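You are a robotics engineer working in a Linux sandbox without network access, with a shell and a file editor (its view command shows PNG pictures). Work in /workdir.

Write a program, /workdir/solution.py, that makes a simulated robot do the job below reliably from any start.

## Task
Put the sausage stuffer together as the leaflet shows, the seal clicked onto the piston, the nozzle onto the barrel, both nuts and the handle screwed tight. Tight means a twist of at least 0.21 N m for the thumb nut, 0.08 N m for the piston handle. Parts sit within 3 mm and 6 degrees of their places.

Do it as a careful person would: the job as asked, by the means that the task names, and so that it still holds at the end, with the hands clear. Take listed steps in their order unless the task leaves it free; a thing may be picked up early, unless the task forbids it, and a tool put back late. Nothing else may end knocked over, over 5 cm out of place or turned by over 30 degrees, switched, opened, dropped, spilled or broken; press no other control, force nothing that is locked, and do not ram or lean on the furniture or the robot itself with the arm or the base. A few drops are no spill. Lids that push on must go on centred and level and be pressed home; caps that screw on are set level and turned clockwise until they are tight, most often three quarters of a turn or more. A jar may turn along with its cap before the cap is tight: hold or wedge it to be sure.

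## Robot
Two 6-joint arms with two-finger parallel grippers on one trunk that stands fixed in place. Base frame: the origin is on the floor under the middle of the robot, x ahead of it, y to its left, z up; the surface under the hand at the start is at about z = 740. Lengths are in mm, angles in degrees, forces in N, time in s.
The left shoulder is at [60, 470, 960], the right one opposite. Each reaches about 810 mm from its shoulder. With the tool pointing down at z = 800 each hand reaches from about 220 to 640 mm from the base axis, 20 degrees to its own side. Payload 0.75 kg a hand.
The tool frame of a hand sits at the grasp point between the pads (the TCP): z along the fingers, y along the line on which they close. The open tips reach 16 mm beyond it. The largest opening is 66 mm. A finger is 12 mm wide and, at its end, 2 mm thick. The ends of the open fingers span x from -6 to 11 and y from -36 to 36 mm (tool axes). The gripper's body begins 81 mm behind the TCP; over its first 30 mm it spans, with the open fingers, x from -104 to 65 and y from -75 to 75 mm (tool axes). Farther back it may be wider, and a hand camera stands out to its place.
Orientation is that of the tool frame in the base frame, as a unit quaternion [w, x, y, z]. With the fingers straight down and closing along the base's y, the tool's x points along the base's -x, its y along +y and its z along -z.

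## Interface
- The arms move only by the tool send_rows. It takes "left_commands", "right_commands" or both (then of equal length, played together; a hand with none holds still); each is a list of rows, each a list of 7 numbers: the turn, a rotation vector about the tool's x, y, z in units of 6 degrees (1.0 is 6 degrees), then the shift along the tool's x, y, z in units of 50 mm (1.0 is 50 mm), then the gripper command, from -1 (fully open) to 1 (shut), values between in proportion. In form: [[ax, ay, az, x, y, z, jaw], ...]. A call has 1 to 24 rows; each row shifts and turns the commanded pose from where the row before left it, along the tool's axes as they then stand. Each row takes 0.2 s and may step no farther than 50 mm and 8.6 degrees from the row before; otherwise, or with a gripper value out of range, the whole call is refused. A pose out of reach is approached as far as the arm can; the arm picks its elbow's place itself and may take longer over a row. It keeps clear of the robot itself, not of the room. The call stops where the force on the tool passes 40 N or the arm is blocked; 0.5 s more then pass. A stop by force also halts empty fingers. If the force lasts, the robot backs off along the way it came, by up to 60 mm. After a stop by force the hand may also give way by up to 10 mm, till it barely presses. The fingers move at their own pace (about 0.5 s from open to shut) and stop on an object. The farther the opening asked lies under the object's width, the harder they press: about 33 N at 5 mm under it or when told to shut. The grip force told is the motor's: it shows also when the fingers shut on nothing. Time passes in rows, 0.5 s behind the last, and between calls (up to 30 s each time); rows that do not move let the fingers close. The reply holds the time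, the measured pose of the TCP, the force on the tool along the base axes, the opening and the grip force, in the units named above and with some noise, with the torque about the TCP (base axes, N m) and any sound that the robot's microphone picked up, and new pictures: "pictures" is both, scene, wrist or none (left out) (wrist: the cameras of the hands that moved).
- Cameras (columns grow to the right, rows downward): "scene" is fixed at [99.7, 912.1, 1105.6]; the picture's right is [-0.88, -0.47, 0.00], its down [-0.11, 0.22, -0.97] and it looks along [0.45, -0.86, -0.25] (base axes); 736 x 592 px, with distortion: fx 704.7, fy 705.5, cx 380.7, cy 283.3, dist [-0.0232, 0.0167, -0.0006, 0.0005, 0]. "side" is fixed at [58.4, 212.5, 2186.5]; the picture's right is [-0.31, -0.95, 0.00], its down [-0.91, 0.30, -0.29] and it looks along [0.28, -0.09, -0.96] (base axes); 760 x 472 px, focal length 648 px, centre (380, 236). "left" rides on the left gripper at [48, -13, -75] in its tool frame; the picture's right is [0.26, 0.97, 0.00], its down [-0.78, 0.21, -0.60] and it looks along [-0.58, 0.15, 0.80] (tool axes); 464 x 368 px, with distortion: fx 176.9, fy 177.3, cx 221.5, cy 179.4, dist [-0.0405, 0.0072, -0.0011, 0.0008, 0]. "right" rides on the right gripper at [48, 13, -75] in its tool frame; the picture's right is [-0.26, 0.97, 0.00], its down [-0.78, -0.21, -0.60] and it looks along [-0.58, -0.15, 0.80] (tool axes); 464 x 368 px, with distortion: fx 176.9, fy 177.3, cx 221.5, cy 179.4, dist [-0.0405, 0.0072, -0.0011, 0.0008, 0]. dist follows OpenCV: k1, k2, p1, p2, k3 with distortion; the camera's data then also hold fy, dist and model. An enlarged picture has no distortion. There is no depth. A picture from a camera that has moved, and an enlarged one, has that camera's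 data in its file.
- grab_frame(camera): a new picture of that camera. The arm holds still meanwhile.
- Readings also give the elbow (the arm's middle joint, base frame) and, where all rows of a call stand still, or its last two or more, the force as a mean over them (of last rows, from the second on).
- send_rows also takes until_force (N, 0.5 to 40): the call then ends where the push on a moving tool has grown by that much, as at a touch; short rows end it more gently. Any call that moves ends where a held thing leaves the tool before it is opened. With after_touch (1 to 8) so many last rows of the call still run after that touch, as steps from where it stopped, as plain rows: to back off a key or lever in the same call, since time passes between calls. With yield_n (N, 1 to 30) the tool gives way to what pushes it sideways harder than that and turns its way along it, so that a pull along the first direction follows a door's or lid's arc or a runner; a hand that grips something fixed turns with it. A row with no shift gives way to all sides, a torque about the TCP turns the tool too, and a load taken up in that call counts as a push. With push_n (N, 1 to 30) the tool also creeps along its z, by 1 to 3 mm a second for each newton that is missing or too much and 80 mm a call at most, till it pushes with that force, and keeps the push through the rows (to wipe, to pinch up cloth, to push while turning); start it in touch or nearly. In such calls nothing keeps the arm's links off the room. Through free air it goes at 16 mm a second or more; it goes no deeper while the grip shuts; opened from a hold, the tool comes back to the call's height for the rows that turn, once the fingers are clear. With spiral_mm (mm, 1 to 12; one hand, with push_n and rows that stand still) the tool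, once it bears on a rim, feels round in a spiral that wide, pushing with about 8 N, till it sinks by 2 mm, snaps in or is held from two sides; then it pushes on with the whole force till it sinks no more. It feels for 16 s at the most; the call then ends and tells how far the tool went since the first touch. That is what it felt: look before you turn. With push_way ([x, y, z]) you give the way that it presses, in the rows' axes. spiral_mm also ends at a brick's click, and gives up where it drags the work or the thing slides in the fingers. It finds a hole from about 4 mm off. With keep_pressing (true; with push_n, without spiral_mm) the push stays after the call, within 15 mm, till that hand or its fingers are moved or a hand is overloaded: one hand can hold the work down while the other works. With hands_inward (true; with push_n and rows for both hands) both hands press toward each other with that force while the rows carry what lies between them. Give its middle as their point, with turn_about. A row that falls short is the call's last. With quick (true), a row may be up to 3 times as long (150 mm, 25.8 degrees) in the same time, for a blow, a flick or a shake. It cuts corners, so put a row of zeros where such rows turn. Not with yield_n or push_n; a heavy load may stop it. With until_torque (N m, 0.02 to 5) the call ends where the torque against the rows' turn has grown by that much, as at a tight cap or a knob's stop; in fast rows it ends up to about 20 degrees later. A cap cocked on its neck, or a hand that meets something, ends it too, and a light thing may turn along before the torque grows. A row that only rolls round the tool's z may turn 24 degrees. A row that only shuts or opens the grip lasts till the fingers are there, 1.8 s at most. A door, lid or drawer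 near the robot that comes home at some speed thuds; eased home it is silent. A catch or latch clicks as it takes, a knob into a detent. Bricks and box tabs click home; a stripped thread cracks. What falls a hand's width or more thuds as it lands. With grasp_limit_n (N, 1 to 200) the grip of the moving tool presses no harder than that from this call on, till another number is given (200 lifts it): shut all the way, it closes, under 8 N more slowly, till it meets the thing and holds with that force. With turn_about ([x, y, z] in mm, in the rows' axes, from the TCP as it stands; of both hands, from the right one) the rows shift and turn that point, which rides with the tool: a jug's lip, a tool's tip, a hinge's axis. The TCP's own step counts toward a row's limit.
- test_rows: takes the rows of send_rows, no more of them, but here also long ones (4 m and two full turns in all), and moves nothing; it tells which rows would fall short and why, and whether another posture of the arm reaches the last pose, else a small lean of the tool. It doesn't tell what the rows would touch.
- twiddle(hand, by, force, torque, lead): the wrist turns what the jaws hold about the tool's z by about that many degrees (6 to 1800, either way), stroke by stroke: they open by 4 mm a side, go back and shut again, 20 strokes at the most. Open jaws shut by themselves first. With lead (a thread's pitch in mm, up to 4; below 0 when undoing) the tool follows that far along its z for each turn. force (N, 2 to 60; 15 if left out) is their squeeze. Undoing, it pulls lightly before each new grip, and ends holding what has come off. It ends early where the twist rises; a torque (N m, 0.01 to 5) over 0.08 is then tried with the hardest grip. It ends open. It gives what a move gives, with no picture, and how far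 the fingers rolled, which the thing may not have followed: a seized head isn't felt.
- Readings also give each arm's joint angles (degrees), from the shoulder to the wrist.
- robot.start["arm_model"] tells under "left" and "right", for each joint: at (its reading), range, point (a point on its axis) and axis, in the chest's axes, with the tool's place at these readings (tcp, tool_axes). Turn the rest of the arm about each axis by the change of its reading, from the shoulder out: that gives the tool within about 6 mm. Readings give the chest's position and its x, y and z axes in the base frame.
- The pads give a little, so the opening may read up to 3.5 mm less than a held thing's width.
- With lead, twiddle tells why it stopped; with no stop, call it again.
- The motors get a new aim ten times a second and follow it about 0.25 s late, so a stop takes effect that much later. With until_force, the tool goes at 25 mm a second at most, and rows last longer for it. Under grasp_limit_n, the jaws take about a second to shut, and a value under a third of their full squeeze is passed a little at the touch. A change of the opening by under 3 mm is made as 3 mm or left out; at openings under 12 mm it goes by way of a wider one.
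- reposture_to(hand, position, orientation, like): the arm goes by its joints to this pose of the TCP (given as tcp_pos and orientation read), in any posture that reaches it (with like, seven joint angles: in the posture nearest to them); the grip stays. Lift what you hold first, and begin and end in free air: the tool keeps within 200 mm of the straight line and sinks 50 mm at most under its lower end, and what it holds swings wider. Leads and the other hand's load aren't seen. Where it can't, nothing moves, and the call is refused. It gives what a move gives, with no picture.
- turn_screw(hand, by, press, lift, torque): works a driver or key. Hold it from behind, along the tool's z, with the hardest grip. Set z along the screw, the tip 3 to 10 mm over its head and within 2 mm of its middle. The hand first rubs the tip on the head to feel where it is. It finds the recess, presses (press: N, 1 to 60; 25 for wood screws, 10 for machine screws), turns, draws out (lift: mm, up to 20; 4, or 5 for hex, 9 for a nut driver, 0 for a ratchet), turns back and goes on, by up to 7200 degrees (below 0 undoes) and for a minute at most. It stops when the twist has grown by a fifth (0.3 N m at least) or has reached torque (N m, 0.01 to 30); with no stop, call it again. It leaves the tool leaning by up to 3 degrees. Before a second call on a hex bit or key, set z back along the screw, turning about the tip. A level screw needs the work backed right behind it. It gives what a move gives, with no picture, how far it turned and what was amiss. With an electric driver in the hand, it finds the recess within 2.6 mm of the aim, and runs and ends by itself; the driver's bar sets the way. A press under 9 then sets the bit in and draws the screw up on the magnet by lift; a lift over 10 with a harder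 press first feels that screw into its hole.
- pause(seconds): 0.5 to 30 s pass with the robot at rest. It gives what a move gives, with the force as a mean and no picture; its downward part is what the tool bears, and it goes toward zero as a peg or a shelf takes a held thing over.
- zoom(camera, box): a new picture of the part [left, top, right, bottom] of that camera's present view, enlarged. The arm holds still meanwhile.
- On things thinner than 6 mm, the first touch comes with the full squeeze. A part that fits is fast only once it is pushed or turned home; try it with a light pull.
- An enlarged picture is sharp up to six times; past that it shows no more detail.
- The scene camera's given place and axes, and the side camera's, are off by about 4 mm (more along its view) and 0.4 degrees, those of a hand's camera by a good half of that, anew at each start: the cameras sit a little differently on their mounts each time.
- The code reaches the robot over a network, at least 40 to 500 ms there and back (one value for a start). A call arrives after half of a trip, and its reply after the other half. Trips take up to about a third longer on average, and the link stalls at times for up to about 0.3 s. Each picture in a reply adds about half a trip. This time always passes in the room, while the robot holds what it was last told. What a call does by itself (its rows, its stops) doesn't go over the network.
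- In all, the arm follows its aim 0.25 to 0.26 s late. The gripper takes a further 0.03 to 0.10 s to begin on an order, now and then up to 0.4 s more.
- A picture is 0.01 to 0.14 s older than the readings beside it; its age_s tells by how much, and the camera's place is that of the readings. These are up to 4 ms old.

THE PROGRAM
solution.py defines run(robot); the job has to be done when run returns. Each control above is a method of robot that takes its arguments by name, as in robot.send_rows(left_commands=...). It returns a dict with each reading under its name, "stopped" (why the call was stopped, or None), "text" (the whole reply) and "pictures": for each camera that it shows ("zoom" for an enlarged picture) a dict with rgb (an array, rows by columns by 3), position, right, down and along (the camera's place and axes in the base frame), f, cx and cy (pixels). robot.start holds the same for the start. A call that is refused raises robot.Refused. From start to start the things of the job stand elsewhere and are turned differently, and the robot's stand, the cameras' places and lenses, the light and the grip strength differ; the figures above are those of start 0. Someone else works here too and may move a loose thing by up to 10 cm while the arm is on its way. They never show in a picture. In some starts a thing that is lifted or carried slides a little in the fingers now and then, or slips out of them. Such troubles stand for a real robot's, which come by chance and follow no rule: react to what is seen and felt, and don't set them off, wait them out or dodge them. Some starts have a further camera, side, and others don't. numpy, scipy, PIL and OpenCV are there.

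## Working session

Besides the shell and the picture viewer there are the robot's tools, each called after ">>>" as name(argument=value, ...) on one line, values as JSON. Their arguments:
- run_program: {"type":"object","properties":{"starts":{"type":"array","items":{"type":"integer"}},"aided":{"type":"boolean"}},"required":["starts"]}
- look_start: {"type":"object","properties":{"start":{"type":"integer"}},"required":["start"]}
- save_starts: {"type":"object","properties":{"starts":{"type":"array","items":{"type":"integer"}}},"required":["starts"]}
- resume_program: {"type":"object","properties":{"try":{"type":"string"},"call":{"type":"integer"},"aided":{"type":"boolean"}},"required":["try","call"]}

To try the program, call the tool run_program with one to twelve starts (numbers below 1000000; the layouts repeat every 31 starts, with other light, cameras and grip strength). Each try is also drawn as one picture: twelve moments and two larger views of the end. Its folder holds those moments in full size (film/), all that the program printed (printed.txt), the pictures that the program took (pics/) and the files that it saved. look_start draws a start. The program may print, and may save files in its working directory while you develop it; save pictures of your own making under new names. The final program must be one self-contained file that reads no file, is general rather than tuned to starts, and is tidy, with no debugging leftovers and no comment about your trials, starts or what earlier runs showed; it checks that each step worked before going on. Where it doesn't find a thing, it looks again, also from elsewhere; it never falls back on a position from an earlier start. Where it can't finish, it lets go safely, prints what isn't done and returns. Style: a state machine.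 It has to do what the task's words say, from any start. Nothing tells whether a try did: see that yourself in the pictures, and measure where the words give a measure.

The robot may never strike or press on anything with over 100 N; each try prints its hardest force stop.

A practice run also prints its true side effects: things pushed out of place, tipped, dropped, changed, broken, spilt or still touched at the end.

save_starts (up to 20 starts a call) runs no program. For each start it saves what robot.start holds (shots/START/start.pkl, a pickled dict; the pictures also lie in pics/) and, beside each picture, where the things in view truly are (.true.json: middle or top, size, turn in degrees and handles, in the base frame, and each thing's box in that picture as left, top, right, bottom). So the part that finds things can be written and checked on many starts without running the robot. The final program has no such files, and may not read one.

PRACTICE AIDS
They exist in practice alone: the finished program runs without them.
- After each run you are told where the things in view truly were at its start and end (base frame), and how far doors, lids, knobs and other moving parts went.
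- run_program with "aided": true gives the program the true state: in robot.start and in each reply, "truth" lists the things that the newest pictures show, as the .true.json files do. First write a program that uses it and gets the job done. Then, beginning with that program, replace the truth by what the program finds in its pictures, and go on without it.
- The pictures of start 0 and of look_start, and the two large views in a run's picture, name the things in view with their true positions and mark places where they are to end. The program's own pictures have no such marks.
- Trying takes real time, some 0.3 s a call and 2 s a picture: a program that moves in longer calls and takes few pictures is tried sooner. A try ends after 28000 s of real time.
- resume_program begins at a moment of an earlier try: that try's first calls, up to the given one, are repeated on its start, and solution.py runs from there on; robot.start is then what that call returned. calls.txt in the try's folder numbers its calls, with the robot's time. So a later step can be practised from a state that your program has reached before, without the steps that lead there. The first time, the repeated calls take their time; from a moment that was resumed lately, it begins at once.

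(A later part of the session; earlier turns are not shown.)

View /workdir/v/side0.png

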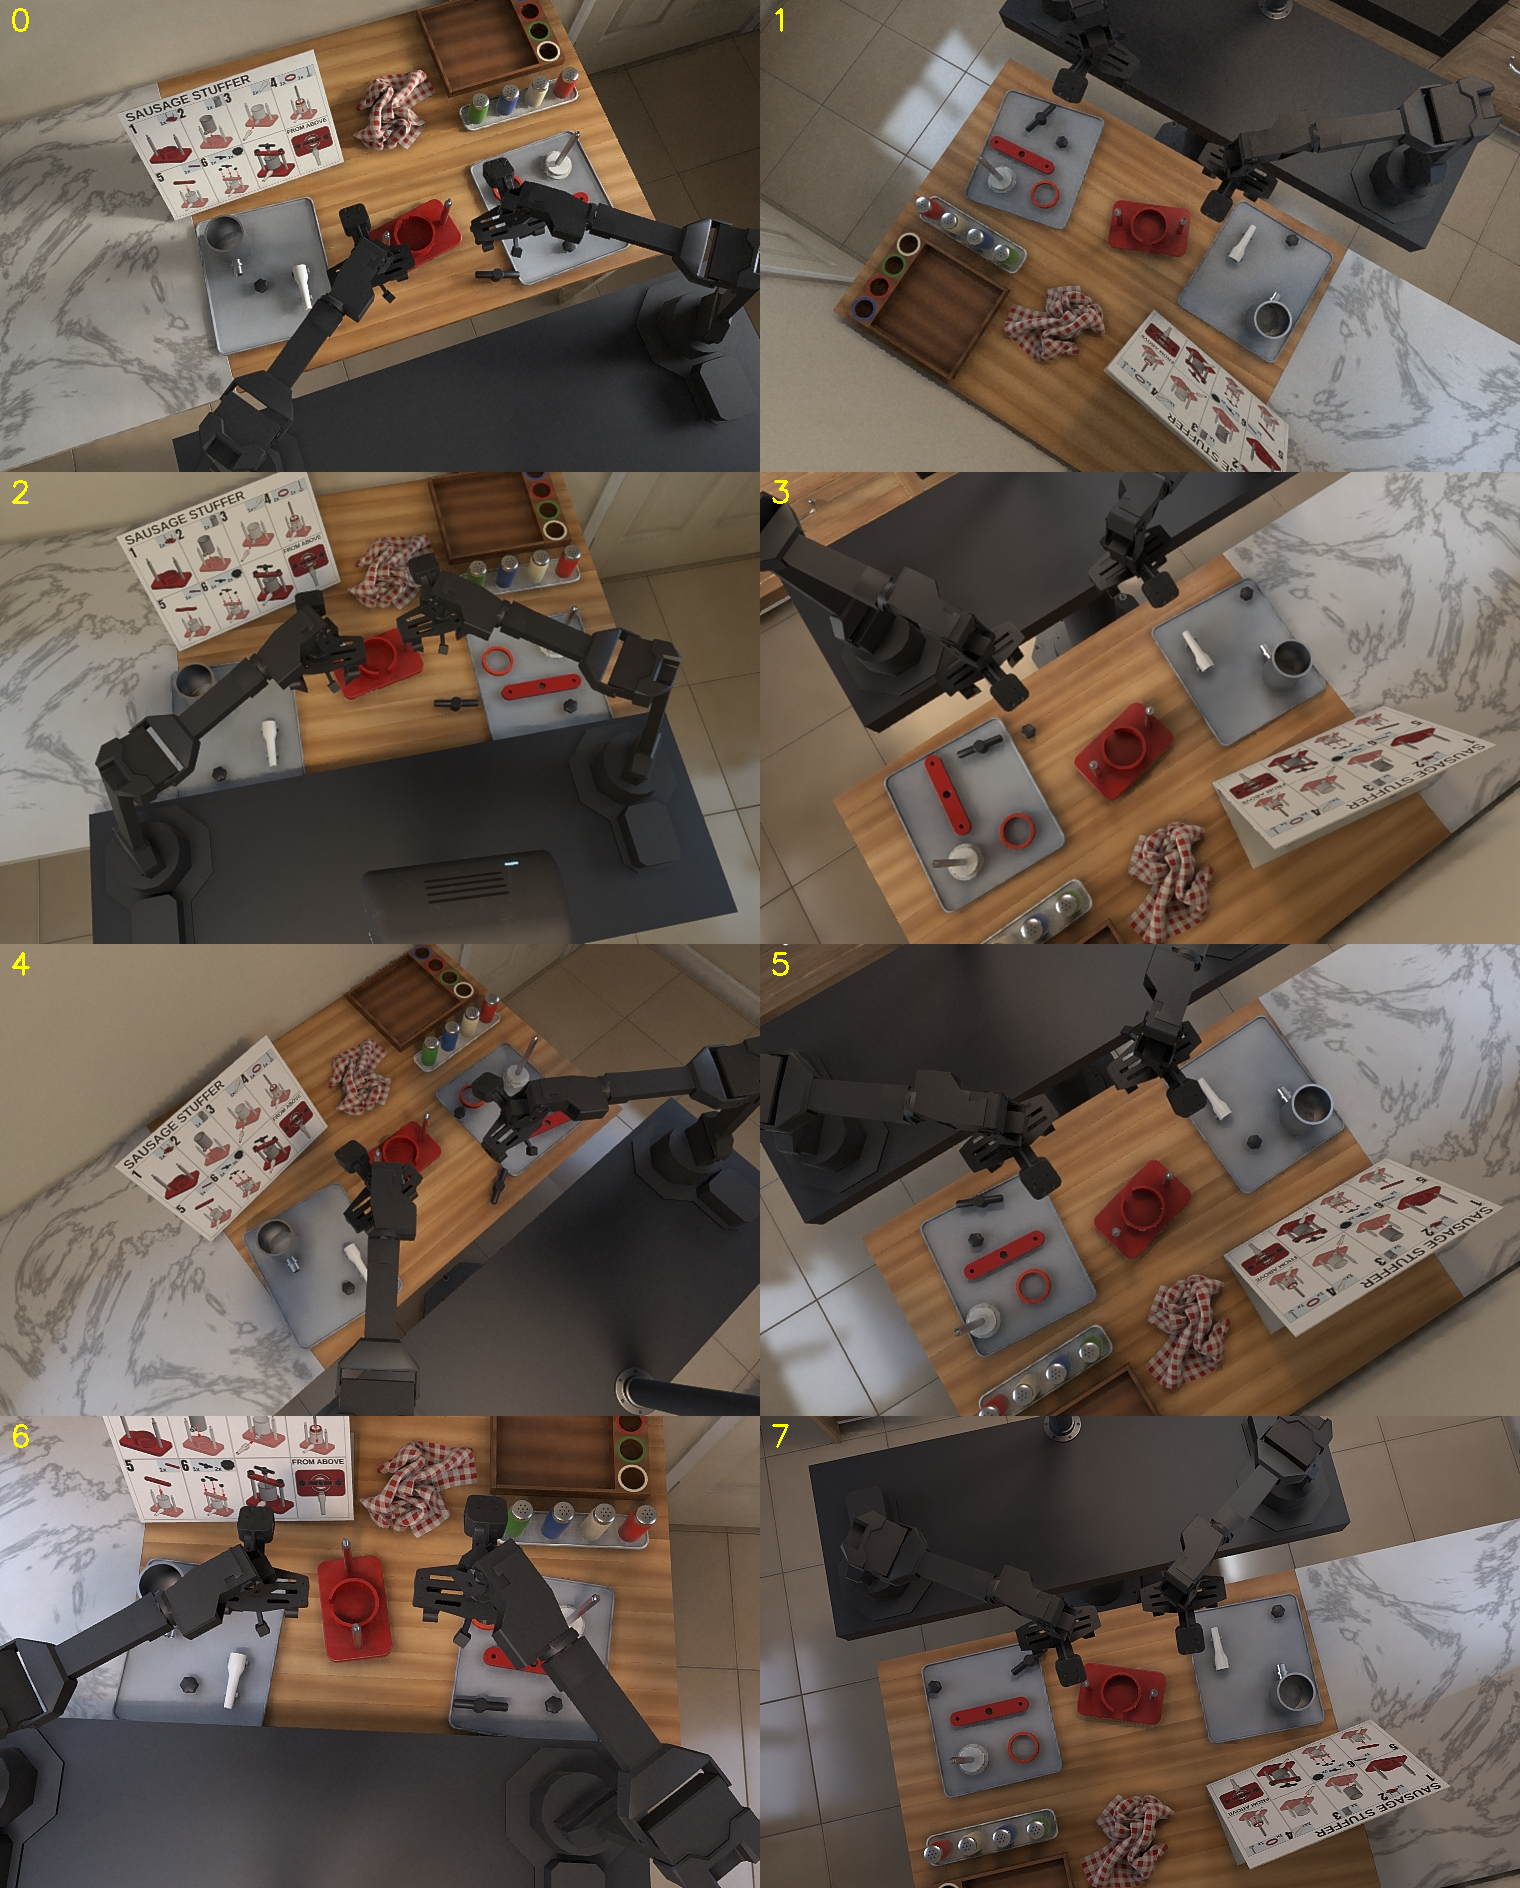

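View /workdir/v/side8.png

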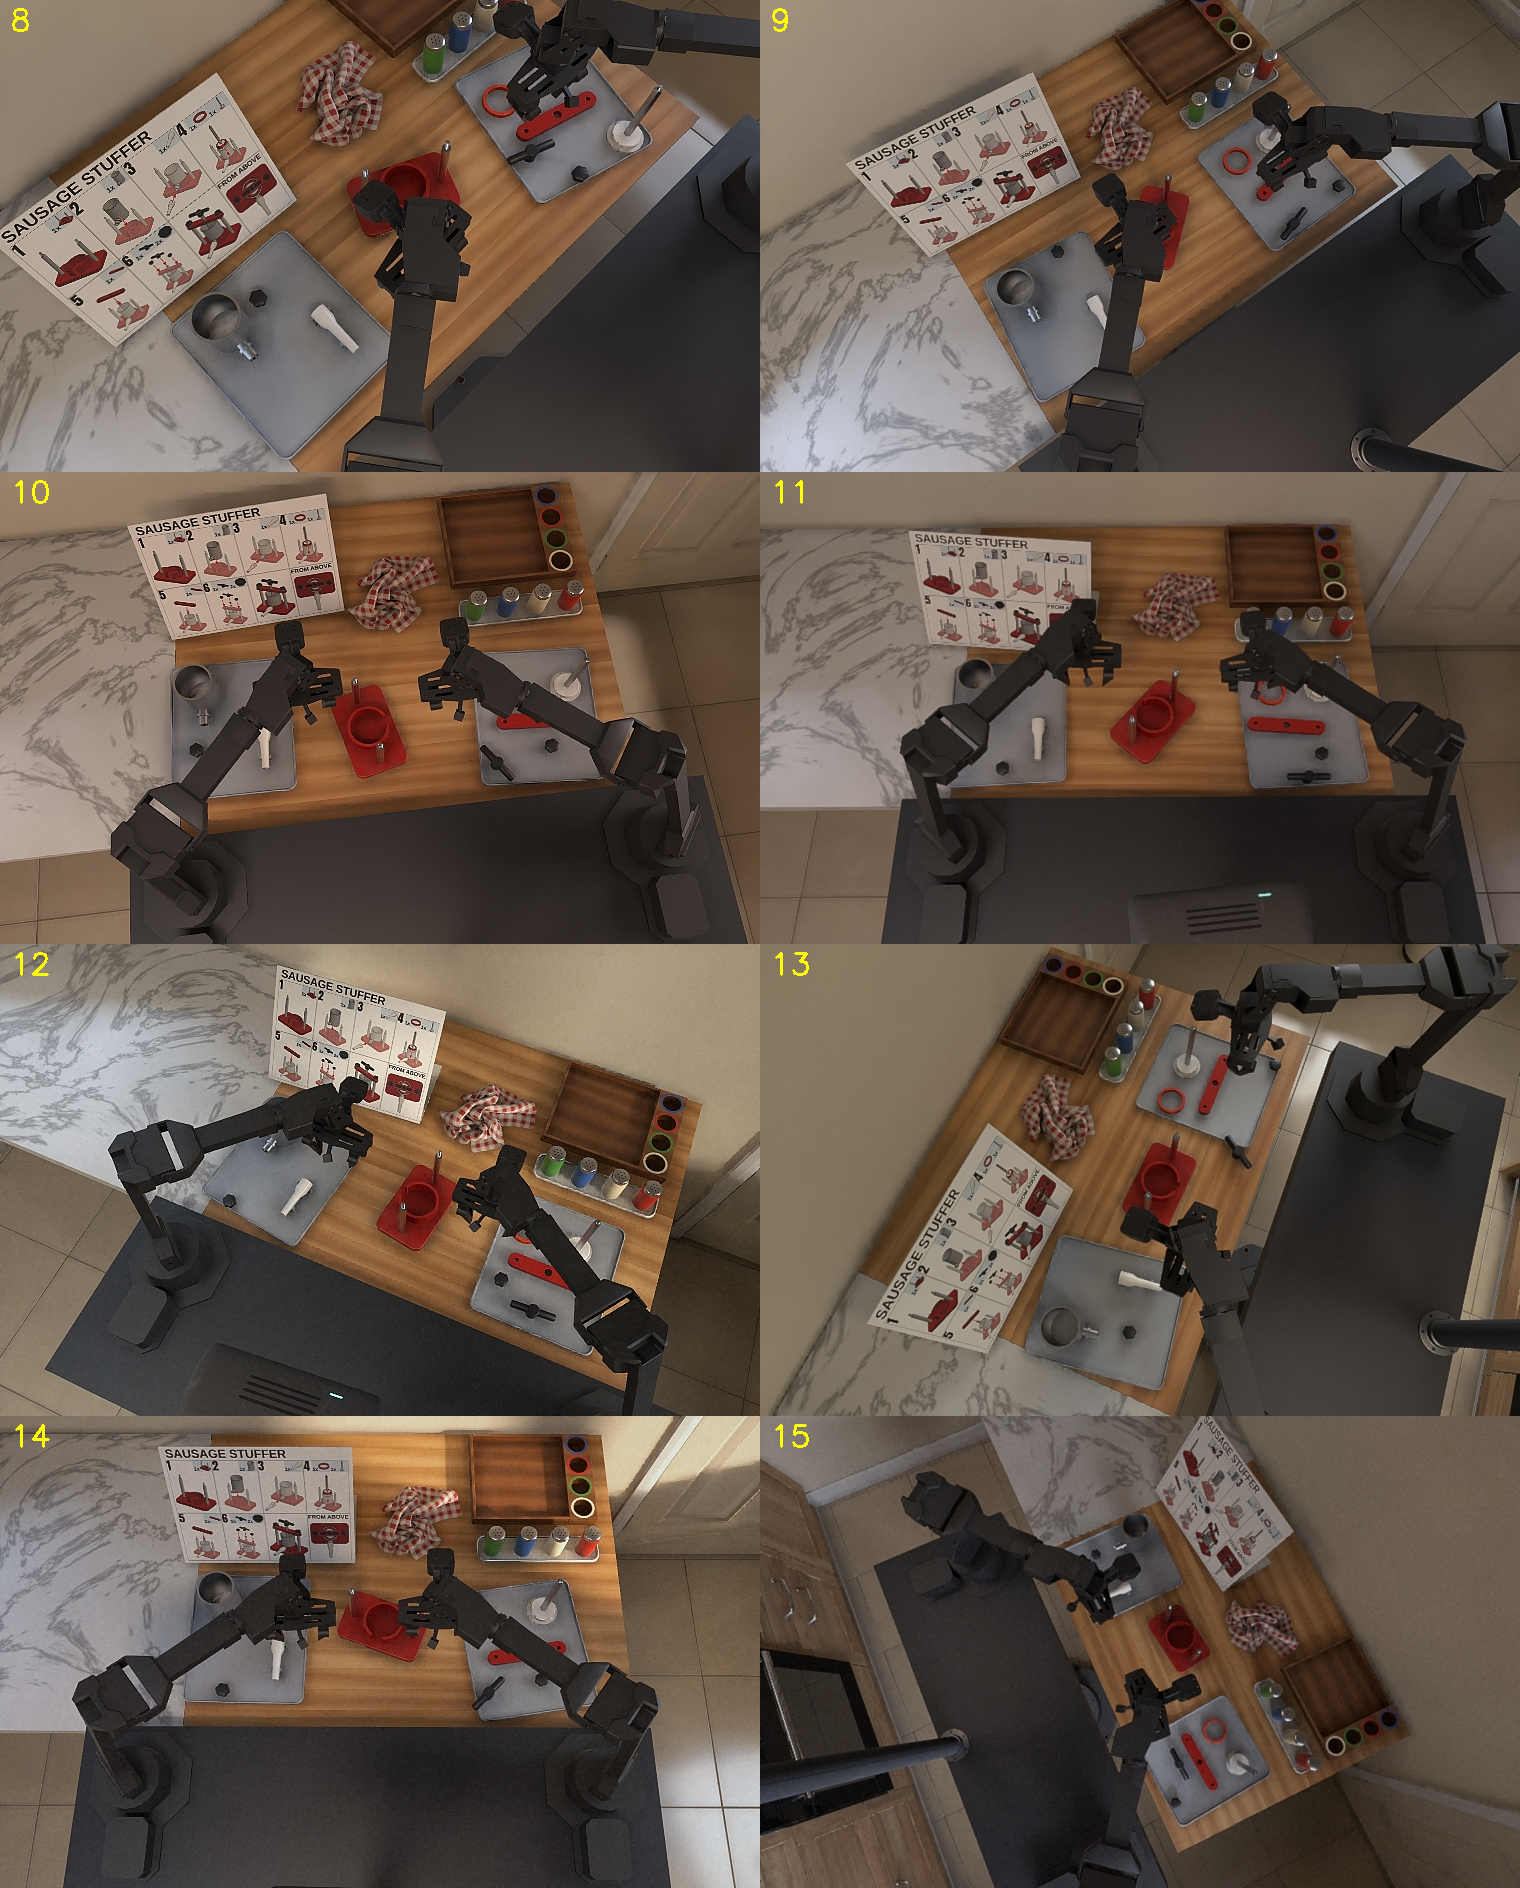

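```bash
cd /workdir && cat > solution.py <<'E'
import numpy as np
def run(robot):
    for cam,box in [('side',[155,25,360,150]),]:
        pass
    for cam,box in [('side',[160,40,260,100]),('side',[255,40,355,100]),('side',[160,90,260,150]),('side',[255,90,355,150])]:
        r=robot.zoom(camera=cam,box=box)
        print(r['text'][:300]); print({k:(v if k!='rgb' else v.shape) for k,v in r['pictures']['zoom'].items()})
E
```

```text
(no output)
```

>>> run_program(starts=[14])

```text
start 14: the program ran to its end; ended at 2 s after 4 calls; force stops 0; side effects: none; picture: runs/003_start14/film.png
truly, at the start (base frame, mm): stuffer base middle [437.0, -32.0, 826.0], turned -111.0 degrees; stuffer barrel middle [473.0, 348.0, 799.0], turned -91.0 degrees; stuffer piston middle [478.0, -413.0, 836.0], turned -81.0 degrees; guide bridge middle [370.0, -369.0, 751.0], turned -81.0 degrees; sausage nozzle middle [350.0, 215.0, 764.0], turned -91.0 degrees; piston seal middle [455.0, -256.0, 750.0], turned -46.0 degrees; thumb nut middle [278.0, 337.0, 754.0], turned -128.0 degrees; thumb nut middle [305.0, -398.0, 754.0], turned -40.0 degrees; piston handle middle [270.0, -272.0, 759.0], turned 136.0 degrees; parts tray middle [409.0, 289.0, 752.0], turned -91.0 degrees; parts tray middle [385.0, -367.0, 745.0], turned -81.0 degrees; leaflet middle [701.0, 248.0, 873.0], turned -90.0 degrees; oregano shaker middle [645.0, -301.0, 786.0], turned -90.0 degrees
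truly, at the end (base frame, mm): stuffer base middle [437.0, -32.0, 826.0], turned -111.0 degrees; stuffer barrel middle [473.0, 348.0, 799.0], turned -91.0 degrees; stuffer piston middle [478.0, -413.0, 836.0], turned -81.0 degrees; guide bridge middle [370.0, -369.0, 751.0], turned -81.0 degrees; sausage nozzle middle [350.0, 215.0, 764.0], turned -91.0 degrees; piston seal middle [455.0, -256.0, 750.0], turned -46.0 degrees; thumb nut middle [278.0, 337.0, 754.0], turned -128.0 degrees; thumb nut middle [305.0, -398.0, 754.0], turned -40.0 degrees; piston handle middle [270.0, -272.0, 759.0], turned 136.0 degrees; parts tray middle [409.0, 289.0, 752.0], turned -91.0 degrees; parts tray middle [385.0, -367.0, 745.0], turned -81.0 degrees; leaflet middle [701.0, 248.0, 873.0], turned -90.0 degrees; oregano shaker middle [645.0, -301.0, 786.0], turned -90.0 degrees
7.60 times; it has an f, cx and cy of its own
{'position': array([ -99.7,  -27.6, 2202.8]), 'right': array([ 0.0025, -1.    ,  0.    ]), 'down': array([-0.9523, -0.0023, -0.3052]), 'along': array([ 3.052e-01,  8.000e-04, -9.523e-01]), 'f': 4927.9, 'cx': 1672.0, 'cy': 1497.6, 'age_s': 0.092, 'rgb': (472, 760, 3)}
7.60 times; it has an f, cx and cy of its own
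{'position': array([ -99.7,  -27.6, 2202.8]), 'right': array([ 0.0025, -1.    ,  0.    ]), 'down': array([-0.9523, -0.0023, -0.3052]), 'along': array([ 3.052e-01,  8.000e-04, -9.523e-01]), 'f': 4927.9, 'cx': 950.0, 'cy': 1497.6, 'age_s': 0.118, 'rgb': (472, 760, 3)}
7.60 times; it has an f, cx and cy of its own
{'position': array([ -99.7,  -27.6, 2202.8]), 'right': array([ 0.0025, -1.    ,  0.    ]), 'down': array([-0.9523, -0.0023, -0.3052]), 'along': array([ 3.052e-01,  8.000e-04, -9.523e-01]), 'f': 4927.9, 'cx': 1672.0, 'cy': 1117.6, 'age_s': 0.057, 'rgb': (472, 760, 3)}
7.60 times; it has an f, cx and cy of its own
{'position': array([ -99.7,  -27.6, 2202.8]), 'right': array([ 0.0025, -1.    ,  0.    ]), 'down': array([-0.9523, -0.0023, -0.3052]), 'along': array([ 3.052e-01,  8.000e-04, -9.523e-01]), 'f': 4927.9, 'cx': 950.0, 'cy': 1117.6, 'age_s': 0.09, 'rgb': (472, 760, 3)}
```

```bash
cd /workdir && ls -R runs/003_start14 | head -40; cat runs/003_start14/calls.txt; python3 -c "
import cv2,glob,numpy as np
fs=sorted(glob.glob('runs/003_start14/pics/*zoom*.png'));print(fs)
i=[cv2.imread(f) for f in fs]
cv2.imwrite('v/a.png',np.vstack([np.hstack(i[:2]),np.hstack(i[2:4])]))"
```

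```text
runs/003_start14:
calls.txt
film
film.png
pics
printed.txt
solution.py

runs/003_start14/film:
00_0s.png
01_0s.png
02_0s.png
03_0s.png
04_0s.png
05_0s.png
06_2s.png
07_2s.png
08_2s.png
09_2s.png
10_2s.png
11_2s.png

runs/003_start14/pics:
000_left.json
000_left.png
000_right.json
000_right.png
000_scene.json
000_scene.png
000_side.json
000_side.png
001_zoom.json
001_zoom.png
002_zoom.json
002_zoom.png
003_zoom.json
003_zoom.png
004_zoom.json
004_zoom.png
1 0.2 s zoom
2 0.8 s zoom
3 1.3 s zoom
4 1.8 s zoom
['runs/003_start14/pics/001_zoom.png', 'runs/003_start14/pics/002_zoom.png', 'runs/003_start14/pics/003_zoom.png', 'runs/003_start14/pics/004_zoom.png']
```

View /workdir/v/a.png

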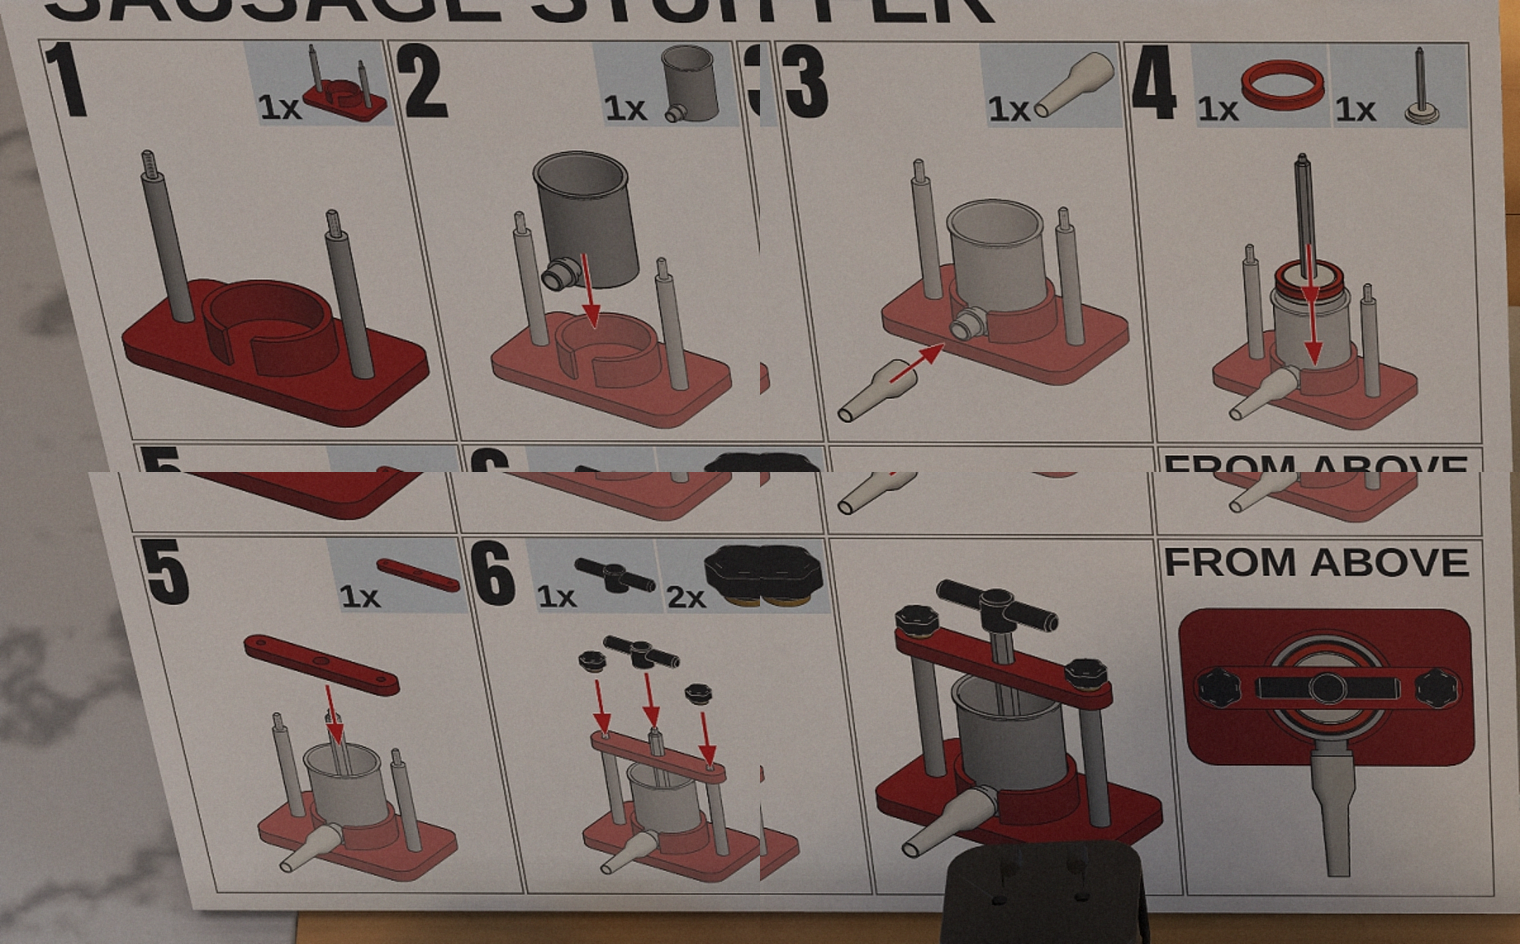

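```bash
cd /workdir && cat > solution.py <<'E'
import numpy as np
def run(robot):
    t=robot.start['truth']
    print(type(t), t if not isinstance(t,list) else t[:3])
    for cam,box in [('scene',[165,335,315,490]),('scene',[345,385,465,465]),('scene',[400,230,530,395]),('scene',[470,190,600,325]),('scene',[525,280,645,360]),('scene',[290,420,380,490]),
                    ('scene',[440,232,500,280]),('scene',[470,270,530,322]),('scene',[480,193,530,233])]:
        r=robot.zoom(camera=cam,box=box)
    r=robot.pause(seconds=0.5)
    print(r.keys()); print(r['text'])
E
```

```text
(no output)
```

>>> run_program(starts=[0], aided=true)

```text
start 0: the program ran to its end; ended at 2 s after 10 calls; force stops 0; side effects: none; picture: runs/004_start0/film.png
truly, at the start (base frame, mm): stuffer base middle [444.0, -3.0, 826.0], turned 101.0 degrees; stuffer barrel middle [538.0, 398.0, 799.0], turned -94.0 degrees; stuffer piston middle [511.0, -388.0, 836.0], turned -87.0 degrees; guide bridge middle [409.0, -332.0, 751.0], turned -87.0 degrees; sausage nozzle middle [408.0, 272.0, 764.0], turned -94.0 degrees; piston seal middle [492.0, -255.0, 750.0], turned -122.0 degrees; thumb nut middle [444.0, 362.0, 754.0], turned -37.0 degrees; thumb nut middle [316.0, -336.0, 754.0], turned 141.0 degrees; piston handle middle [302.0, -153.0, 755.0], turned 72.0 degrees; parts tray middle [424.0, -331.0, 745.0], turned -87.0 degrees; parts tray middle [471.0, 343.0, 752.0], turned -94.0 degrees; oregano shaker middle [695.0, -251.0, 786.0], turned -90.0 degrees
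truly, at the end (base frame, mm): stuffer base middle [444.0, -3.0, 826.0], turned 101.0 degrees; stuffer barrel middle [538.0, 398.0, 799.0], turned -94.0 degrees; stuffer piston middle [511.0, -388.0, 836.0], turned -87.0 degrees; guide bridge middle [409.0, -332.0, 751.0], turned -87.0 degrees; sausage nozzle middle [408.0, 272.0, 764.0], turned -94.0 degrees; piston seal middle [492.0, -255.0, 750.0], turned -122.0 degrees; thumb nut middle [444.0, 362.0, 754.0], turned -37.0 degrees; thumb nut middle [316.0, -336.0, 754.0], turned 141.0 degrees; piston handle middle [302.0, -153.0, 755.0], turned 72.0 degrees; parts tray middle [424.0, -331.0, 745.0], turned -87.0 degrees; parts tray middle [471.0, 343.0, 752.0], turned -94.0 degrees; oregano shaker middle [695.0, -251.0, 786.0], turned -90.0 degrees
<class 'list'> [{'name': 'stuffer base', 'centre': [444.0, -3.0, 826.0], 'size': [200.0, 125.0, 172.0], 'yaw': 101.0, 'tilt': 0, 'foot_top_z': [740.0, 912.0]}, {'name': 'stuffer barrel', 'centre': [538.0, 398.0, 799.0], 'size': [81.0, 110.0, 114.0], 'yaw': -94.0, 'tilt': 90, 'foot_top_z': [744.0, 854.0]}, {'name': 'stuffer piston', 'centre': [511.0, -388.0, 836.0], 'size': [72.0, 72.0, 184.0], 'yaw': -87.0, 'tilt': 0, 'foot_top_z': [744.0, 928.0]}]
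dict_keys(['stopped', 'text', 'clock', 'left_tcp_pos', 'left_orientation', 'left_contact_force', 'left_mean force', 'left_ft_torque', 'left_opening', 'left_gripper_force', 'left_joint angles', 'left_elbow', 'right_tcp_pos', 'right_orientation', 'right_contact_force', 'right_mean force', 'right_ft_torque', 'right_opening', 'right_gripper_force', 'right_joint angles', 'right_elbow', 'chest position', 'chest axes', 'truth', 'pictures'])
clock: 2.0
left_tcp_pos: [323.4, 143.1, 1009.8]
left_orientation: [-0.007, 0.001, 1.0, 0.009]
left_contact_force: [-0.1, 0.6, -0.5]
left_mean force: [-0.7, 0.73, -0.47]
left_ft_torque: [-0.02, -0.06, 0.0]
left_opening: 66.0
left_gripper_force: 0.0
left_joint angles: [51.2, 13.0, 0.0, 82.6, 0.0, 85.6, 51.0]
left_elbow: [139.1, 372.0, 1239.1]
right_tcp_pos: [327.0, -131.9, 1003.5]
right_orientation: [-0.008, -0.003, 1.0, -0.01]
right_contact_force: [-0.2, -1.2, -0.5]
right_mean force: [-0.54, -1.12, -0.61]
right_ft_torque: [0.03, -0.01, 0.01]
right_opening: 66.0
right_gripper_force: 0.2
right_joint angles: [51.7, 15.5, 0.0, 80.2, 0.0, 85.8, 51.4]
right_elbow: [145.1, -362.0, 1233.0]
chest position: [-0.1, -0.1, 960.1]
chest axes: [[1.0, 0.0, 0.0], [0.0, 1.0, 0.0], [0.0, 0.0, 1.0]]
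```

```bash
cd /workdir && cat > mont.py <<'E'
import cv2,sys,numpy as np,glob
def mont(fs,cols,out='v/a.png',w=None,gain=1.0):
    ims=[cv2.imread(f) if isinstance(f,str) else f for f in fs]
    W=w or max(i.shape[1] for i in ims)
    ims=[cv2.resize(i,(W,int(i.shape[0]*W/i.shape[1])),interpolation=cv2.INTER_AREA if W<i.shape[1] else cv2.INTER_CUBIC) for i in ims]
    if gain!=1: ims=[(255*(i/255.)**(1/gain)).astype(np.uint8) for i in ims]
    for f,i in zip(fs,ims):
        if isinstance(f,str): cv2.putText(i,f.split('/')[-1][:-4],(3,14),0,.45,(0,255,255),1)
    rows=[]
    for k in range(0,len(ims),cols):
        r=ims[k:k+cols];H=max(i.shape[0] for i in r)
        r=[np.pad(i,((0,H-i.shape[0]),(0,0),(0,0))) for i in r]
        while len(r)<cols: r.append(r[0]*0)
        rows.append(np.hstack(r))
    cv2.imwrite(out,np.vstack(rows))
if __name__=='__main__':
    mont(sys.argv[4:],int(sys.argv[1]),w=int(sys.argv[2]) or None,gain=float(sys.argv[3]))
E
python3 mont.py 3 600 1.3 runs/004_start0/pics/*zoom.png
```

```text
(no output)
```

View /workdir/v/a.png

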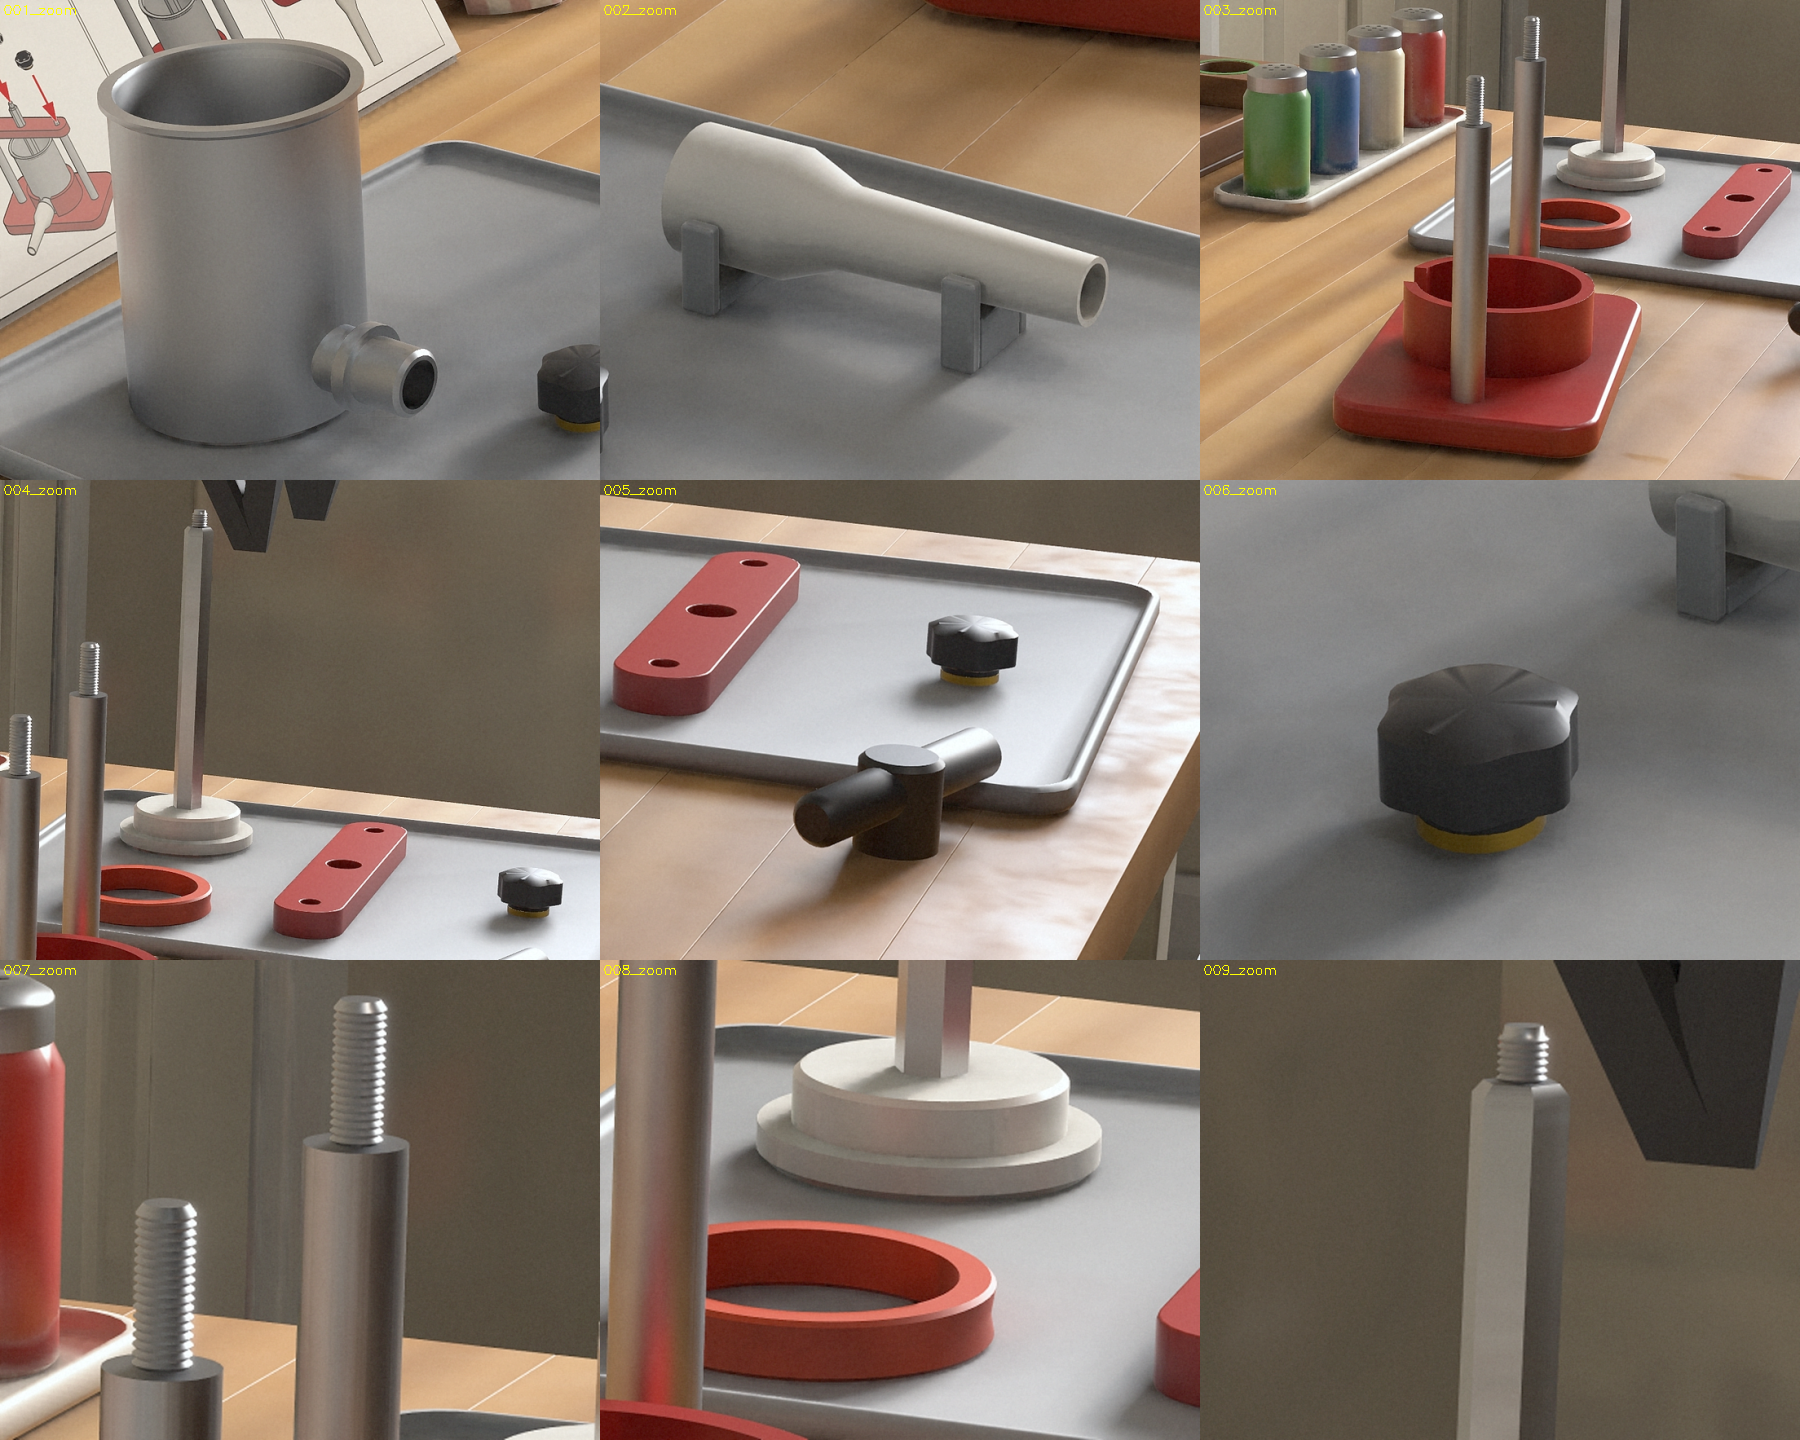

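View /workdir/runs/004_start0/film.png

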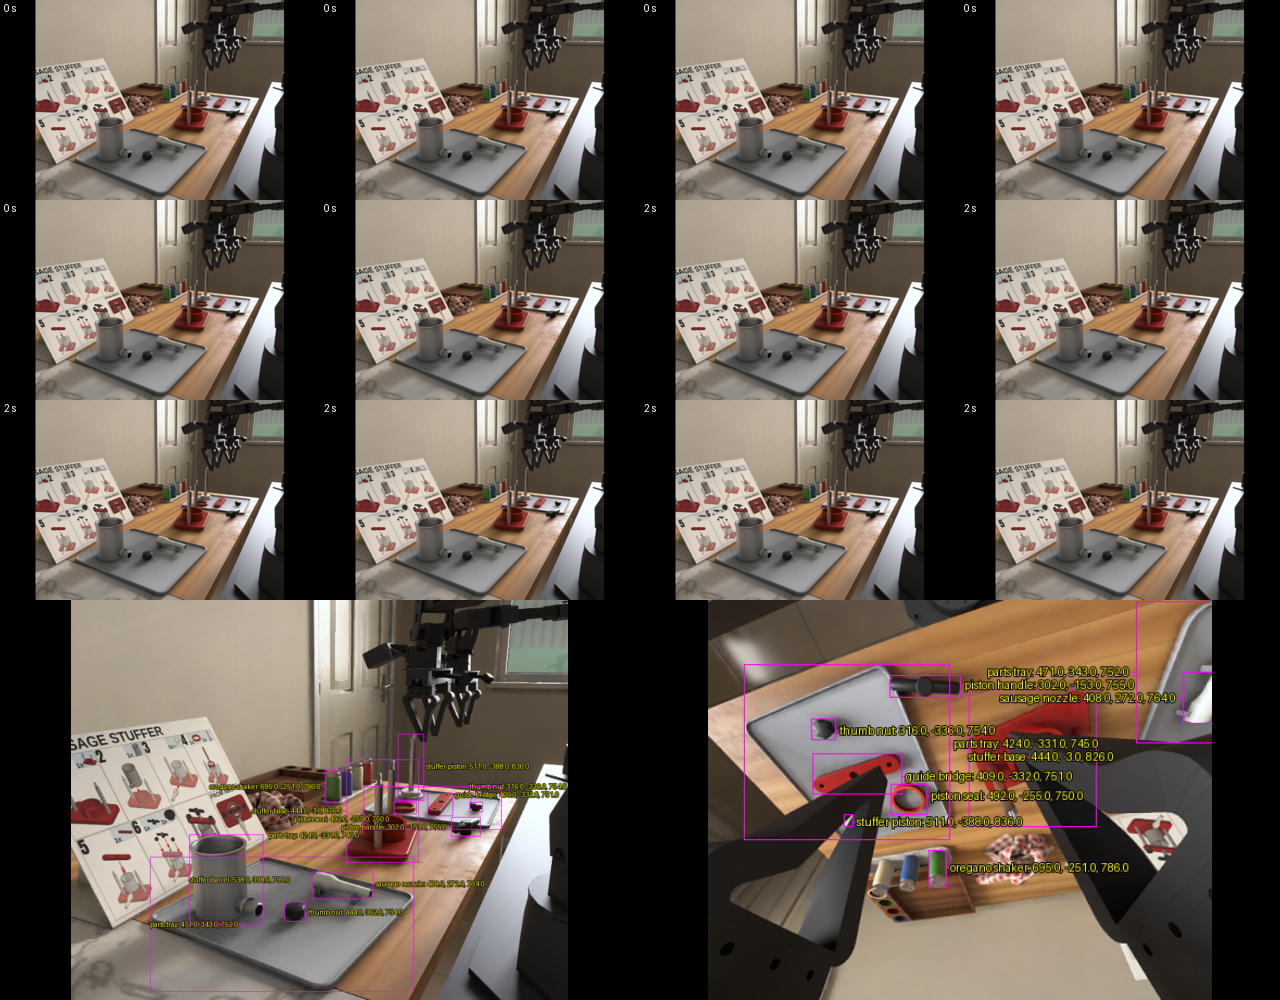

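```bash
cd /workdir && cat > solution.py <<'E'
import numpy as np, pickle, time, os
from scipy.spatial.transform import Rotation as Ro
def pose(r,h):
    q=r[h+'_orientation']; T=np.eye(4); T[:3,:3]=Ro.from_quat([q[1],q[2],q[3],q[0]]).as_matrix(); T[:3,3]=r[h+'_tcp_pos']; return T
def run(robot):
    print(os.getcwd(), [a for a in dir(robot) if not a.startswith('_')])
    h='left'
    C=pose(robot.start,h)
    log=[]
    def go(dp,n=1,rv=(0,0,0),tag='',**k):
        nonlocal C
        rows=[]
        for i in range(n):
            d=C[:3,:3].T@np.array(dp,float)/n
            w=np.array(rv,float)/n
            rows.append(list(w/6)+list(d/50)+[-1])
            C=C.copy(); C[:3,3]+=C[:3,:3]@d; C[:3,:3]=C[:3,:3]@Ro.from_rotvec(w,degrees=True).as_matrix()
        t=time.time()
        r=robot.send_rows(**{h+'_commands':rows},**k)
        T=pose(r,h)
        print(tag,dp,rv,'t',r['clock'],'pos',T[:3,3],'err',np.round(T[:3,3]-C[:3,3],1),'rot',np.round(Ro.from_matrix(T[:3,:3]@C[:3,:3].T).as_rotvec(degrees=True),1),'F',r[h+'_contact_force'],'q',r[h+'_joint angles'],r['stopped'],round(time.time()-t,2))
        return r
    go((0,0,0));go((0,0,0))
    r=go((50,100,0),4); print(r['text'])
    go((0,0,0))
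    go((0,0,-80),4)
    go((0,0,0));go((0,0,0))
    for ax in range(3):
        for s in [1,1,1,1,2,2,-1,-1,-1,-1,-2,-2,-2,-2]:
            d=[0,0,0];d[ax]=s
            go(d)
    go((0,0,80),4)
    go((0,0,0))
    go((0,0,0),4,(0,0,80))
    go((0,0,0),4,(0,20,0))
    go((0,0,0),4,(0,-20,0))
    go((0,0,0),4,(0,0,-80))
    print(robot.test_rows(left_commands=[[0,0,0,-8,0,0,-1]])['text'])
E
```

```text
(no output)
```

>>> run_program(starts=[0])

```text
start 0: the program ran to its end; ended at 47 s after 56 calls; force stops 0; side effects: none; picture: runs/005_start0/film.png
truly, at the start (base frame, mm): stuffer base middle [444.0, -3.0, 826.0], turned 101.0 degrees; stuffer barrel middle [538.0, 398.0, 799.0], turned -94.0 degrees; stuffer piston middle [511.0, -388.0, 836.0], turned -87.0 degrees; guide bridge middle [409.0, -332.0, 751.0], turned -87.0 degrees; sausage nozzle middle [408.0, 272.0, 764.0], turned -94.0 degrees; piston seal middle [492.0, -255.0, 750.0], turned -122.0 degrees; thumb nut middle [444.0, 362.0, 754.0], turned -37.0 degrees; thumb nut middle [316.0, -336.0, 754.0], turned 141.0 degrees; piston handle middle [302.0, -153.0, 755.0], turned 72.0 degrees; parts tray middle [424.0, -331.0, 745.0], turned -87.0 degrees; parts tray middle [471.0, 343.0, 752.0], turned -94.0 degrees; oregano shaker middle [695.0, -251.0, 786.0], turned -90.0 degrees
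truly, at the end (base frame, mm): stuffer base middle [444.0, -3.0, 826.0], turned 101.0 degrees; stuffer barrel middle [538.0, 398.0, 799.0], turned -94.0 degrees; stuffer piston middle [511.0, -388.0, 836.0], turned -87.0 degrees; guide bridge middle [409.0, -332.0, 751.0], turned -87.0 degrees; sausage nozzle middle [408.0, 272.0, 764.0], turned -94.0 degrees; piston seal middle [492.0, -255.0, 750.0], turned -122.0 degrees; thumb nut middle [444.0, 362.0, 754.0], turned -37.0 degrees; thumb nut middle [316.0, -336.0, 754.0], turned 141.0 degrees; piston handle middle [302.0, -153.0, 755.0], turned 72.0 degrees; parts tray middle [471.0, 343.0, 752.0], turned -94.0 degrees; parts tray middle [424.0, -331.0, 745.0], turned -87.0 degrees; leaflet middle [767.0, 308.0, 873.0], turned -87.0 degrees; oregano shaker middle [695.0, -251.0, 786.0], turned -90.0 degrees
36.4] None 2.0
 [0, 0, -1] (0, 0, 0) t 33.8 pos [368.3 241.2 934. ] err [-1.2  2.2 -2.7] rot [0.1 0.7 0. ] F [-0.3, 0.5, 0.0] q [36.6, 10.1, 0.0, 101.6, 0.1, 70.0, 36.4] None 0.98
 [0, 0, -1] (0, 0, 0) t 34.5 pos [368.5 241.  934.1] err [-1.   2.  -1.6] rot [0.  0.7 0. ] F [-1.4, 1.2, -0.3] q [36.6, 10.1, 0.0, 101.6, 0.1, 69.9, 36.4] None 0.97
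 [0, 0, -1] (0, 0, 0) t 35.3 pos [368.6 240.9 934.2] err [-0.9  1.9 -0.5] rot [0.  0.7 0. ] F [-0.6, 0.0, 0.4] q [36.6, 10.1, 0.0, 101.6, 0.1, 69.9, 36.4] None 0.87
 [0, 0, -1] (0, 0, 0) t 36.1 pos [369.5 239.7 934.2] err [0.  0.7 0.5] rot [-0.2  0.3  0. ] F [0.3, 0.9, -0.3] q [36.6, 10.1, 0.0, 101.6, 0.1, 69.6, 36.4] None 0.75
 [0, 0, -2] (0, 0, 0) t 36.9 pos [370.6 239.2 934.2] err [1.1 0.2 2.5] rot [-0.3  0.   0. ] F [0.9, 0.5, 1.2] q [36.6, 10.1, 0.0, 101.6, 0.1, 69.2, 36.4] None 1.02
 [0, 0, -2] (0, 0, 0) t 37.6 pos [371.3 238.4 933.7] err [ 1.8 -0.6  4. ] rot [-0.6 -0.2  0. ] F [0.1, -0.7, 0.1] q [36.6, 10.1, 0.0, 101.6, 0.1, 68.9, 36.4] None 1.02
 [0, 0, -2] (0, 0, 0) t 38.4 pos [371.3 238.6 932.1] err [ 1.8 -0.4  4.4] rot [-0.6 -0.2  0. ] F [0.2, -0.2, 1.0] q [36.6, 10.2, 0.0, 101.9, 0.1, 68.5, 36.4] None 1.71
 [0, 0, -2] (0, 0, 0) t 39.2 pos [371.2 238.7 930.4] err [ 1.7 -0.3  4.7] rot [-0.6 -0.2  0. ] F [0.4, 0.3, 0.9] q [36.6, 10.3, 0.0, 102.1, 0.1, 68.2, 36.4] None 0.88
 (0, 0, 80) (0, 0, 0) t 40.5 pos [368.5 240.3 997.6] err [-1.   1.3 -8.1] rot [0.2 1.1 0.1] F [-0.3, 0.6, -1.2] q [36.6, 7.3, 0.0, 92.9, 0.1, 82.1, 36.5] None 1.48
 (0, 0, 0) (0, 0, 0) t 41.3 pos [368.5 240.5 998.8] err [-1.   1.5 -6.9] rot [0.3 1.3 0.1] F [0.8, 0.7, -0.6] q [36.6, 7.3, 0.0, 92.7, 0.1, 82.4, 36.5] None 0.78
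 (0, 0, 0) (0, 0, 80) t 42.9 pos [ 369.3  240.2 1000.3] err [-0.2  1.2 -5.4] rot [0.1 0.7 0.7] F [0.3, -0.2, -0.9] q [36.6, 7.0, 0.0, 92.6, 0.0, 82.2, -42.9] None 1.54
 (0, 0, 0) (0, 20, 0) t 44.2 pos [ 367.9  239.9 1006.7] err [-1.6  0.9  1. ] rot [-0.6  0.3  0.1] F [-2.6, 1.4, -0.5] q [42.7, 16.5, 0.0, 80.6, -11.7, 99.8, -37.8] None 2.23
 (0, 0, 0) (0, -20, 0) t 45.6 pos [ 370.5  236.8 1001.5] err [ 1.  -2.2 -4.2] rot [0.4 0.6 0.3] F [2.3, -1.7, 0.4] q [37.1, 7.6, 0.0, 91.6, -0.3, 82.6, -42.8] None 1.28
 (0, 0, 0) (0, 0, -80) t 47.0 pos [ 369.4  236.5 1001.3] err [-0.1 -2.5 -4.4] rot [-0.2  0.5 -0.9] F [1.3, -1.1, -0.7] q [37.0, 7.1, 0.0, 92.3, 0.1, 81.9, 35.9] None 1.51
left hand would fall short: row 1 (row 1: the arm is stretched; short by 211.0 mm and 0.0 degrees; no clear posture reaches the last pose from here)
```

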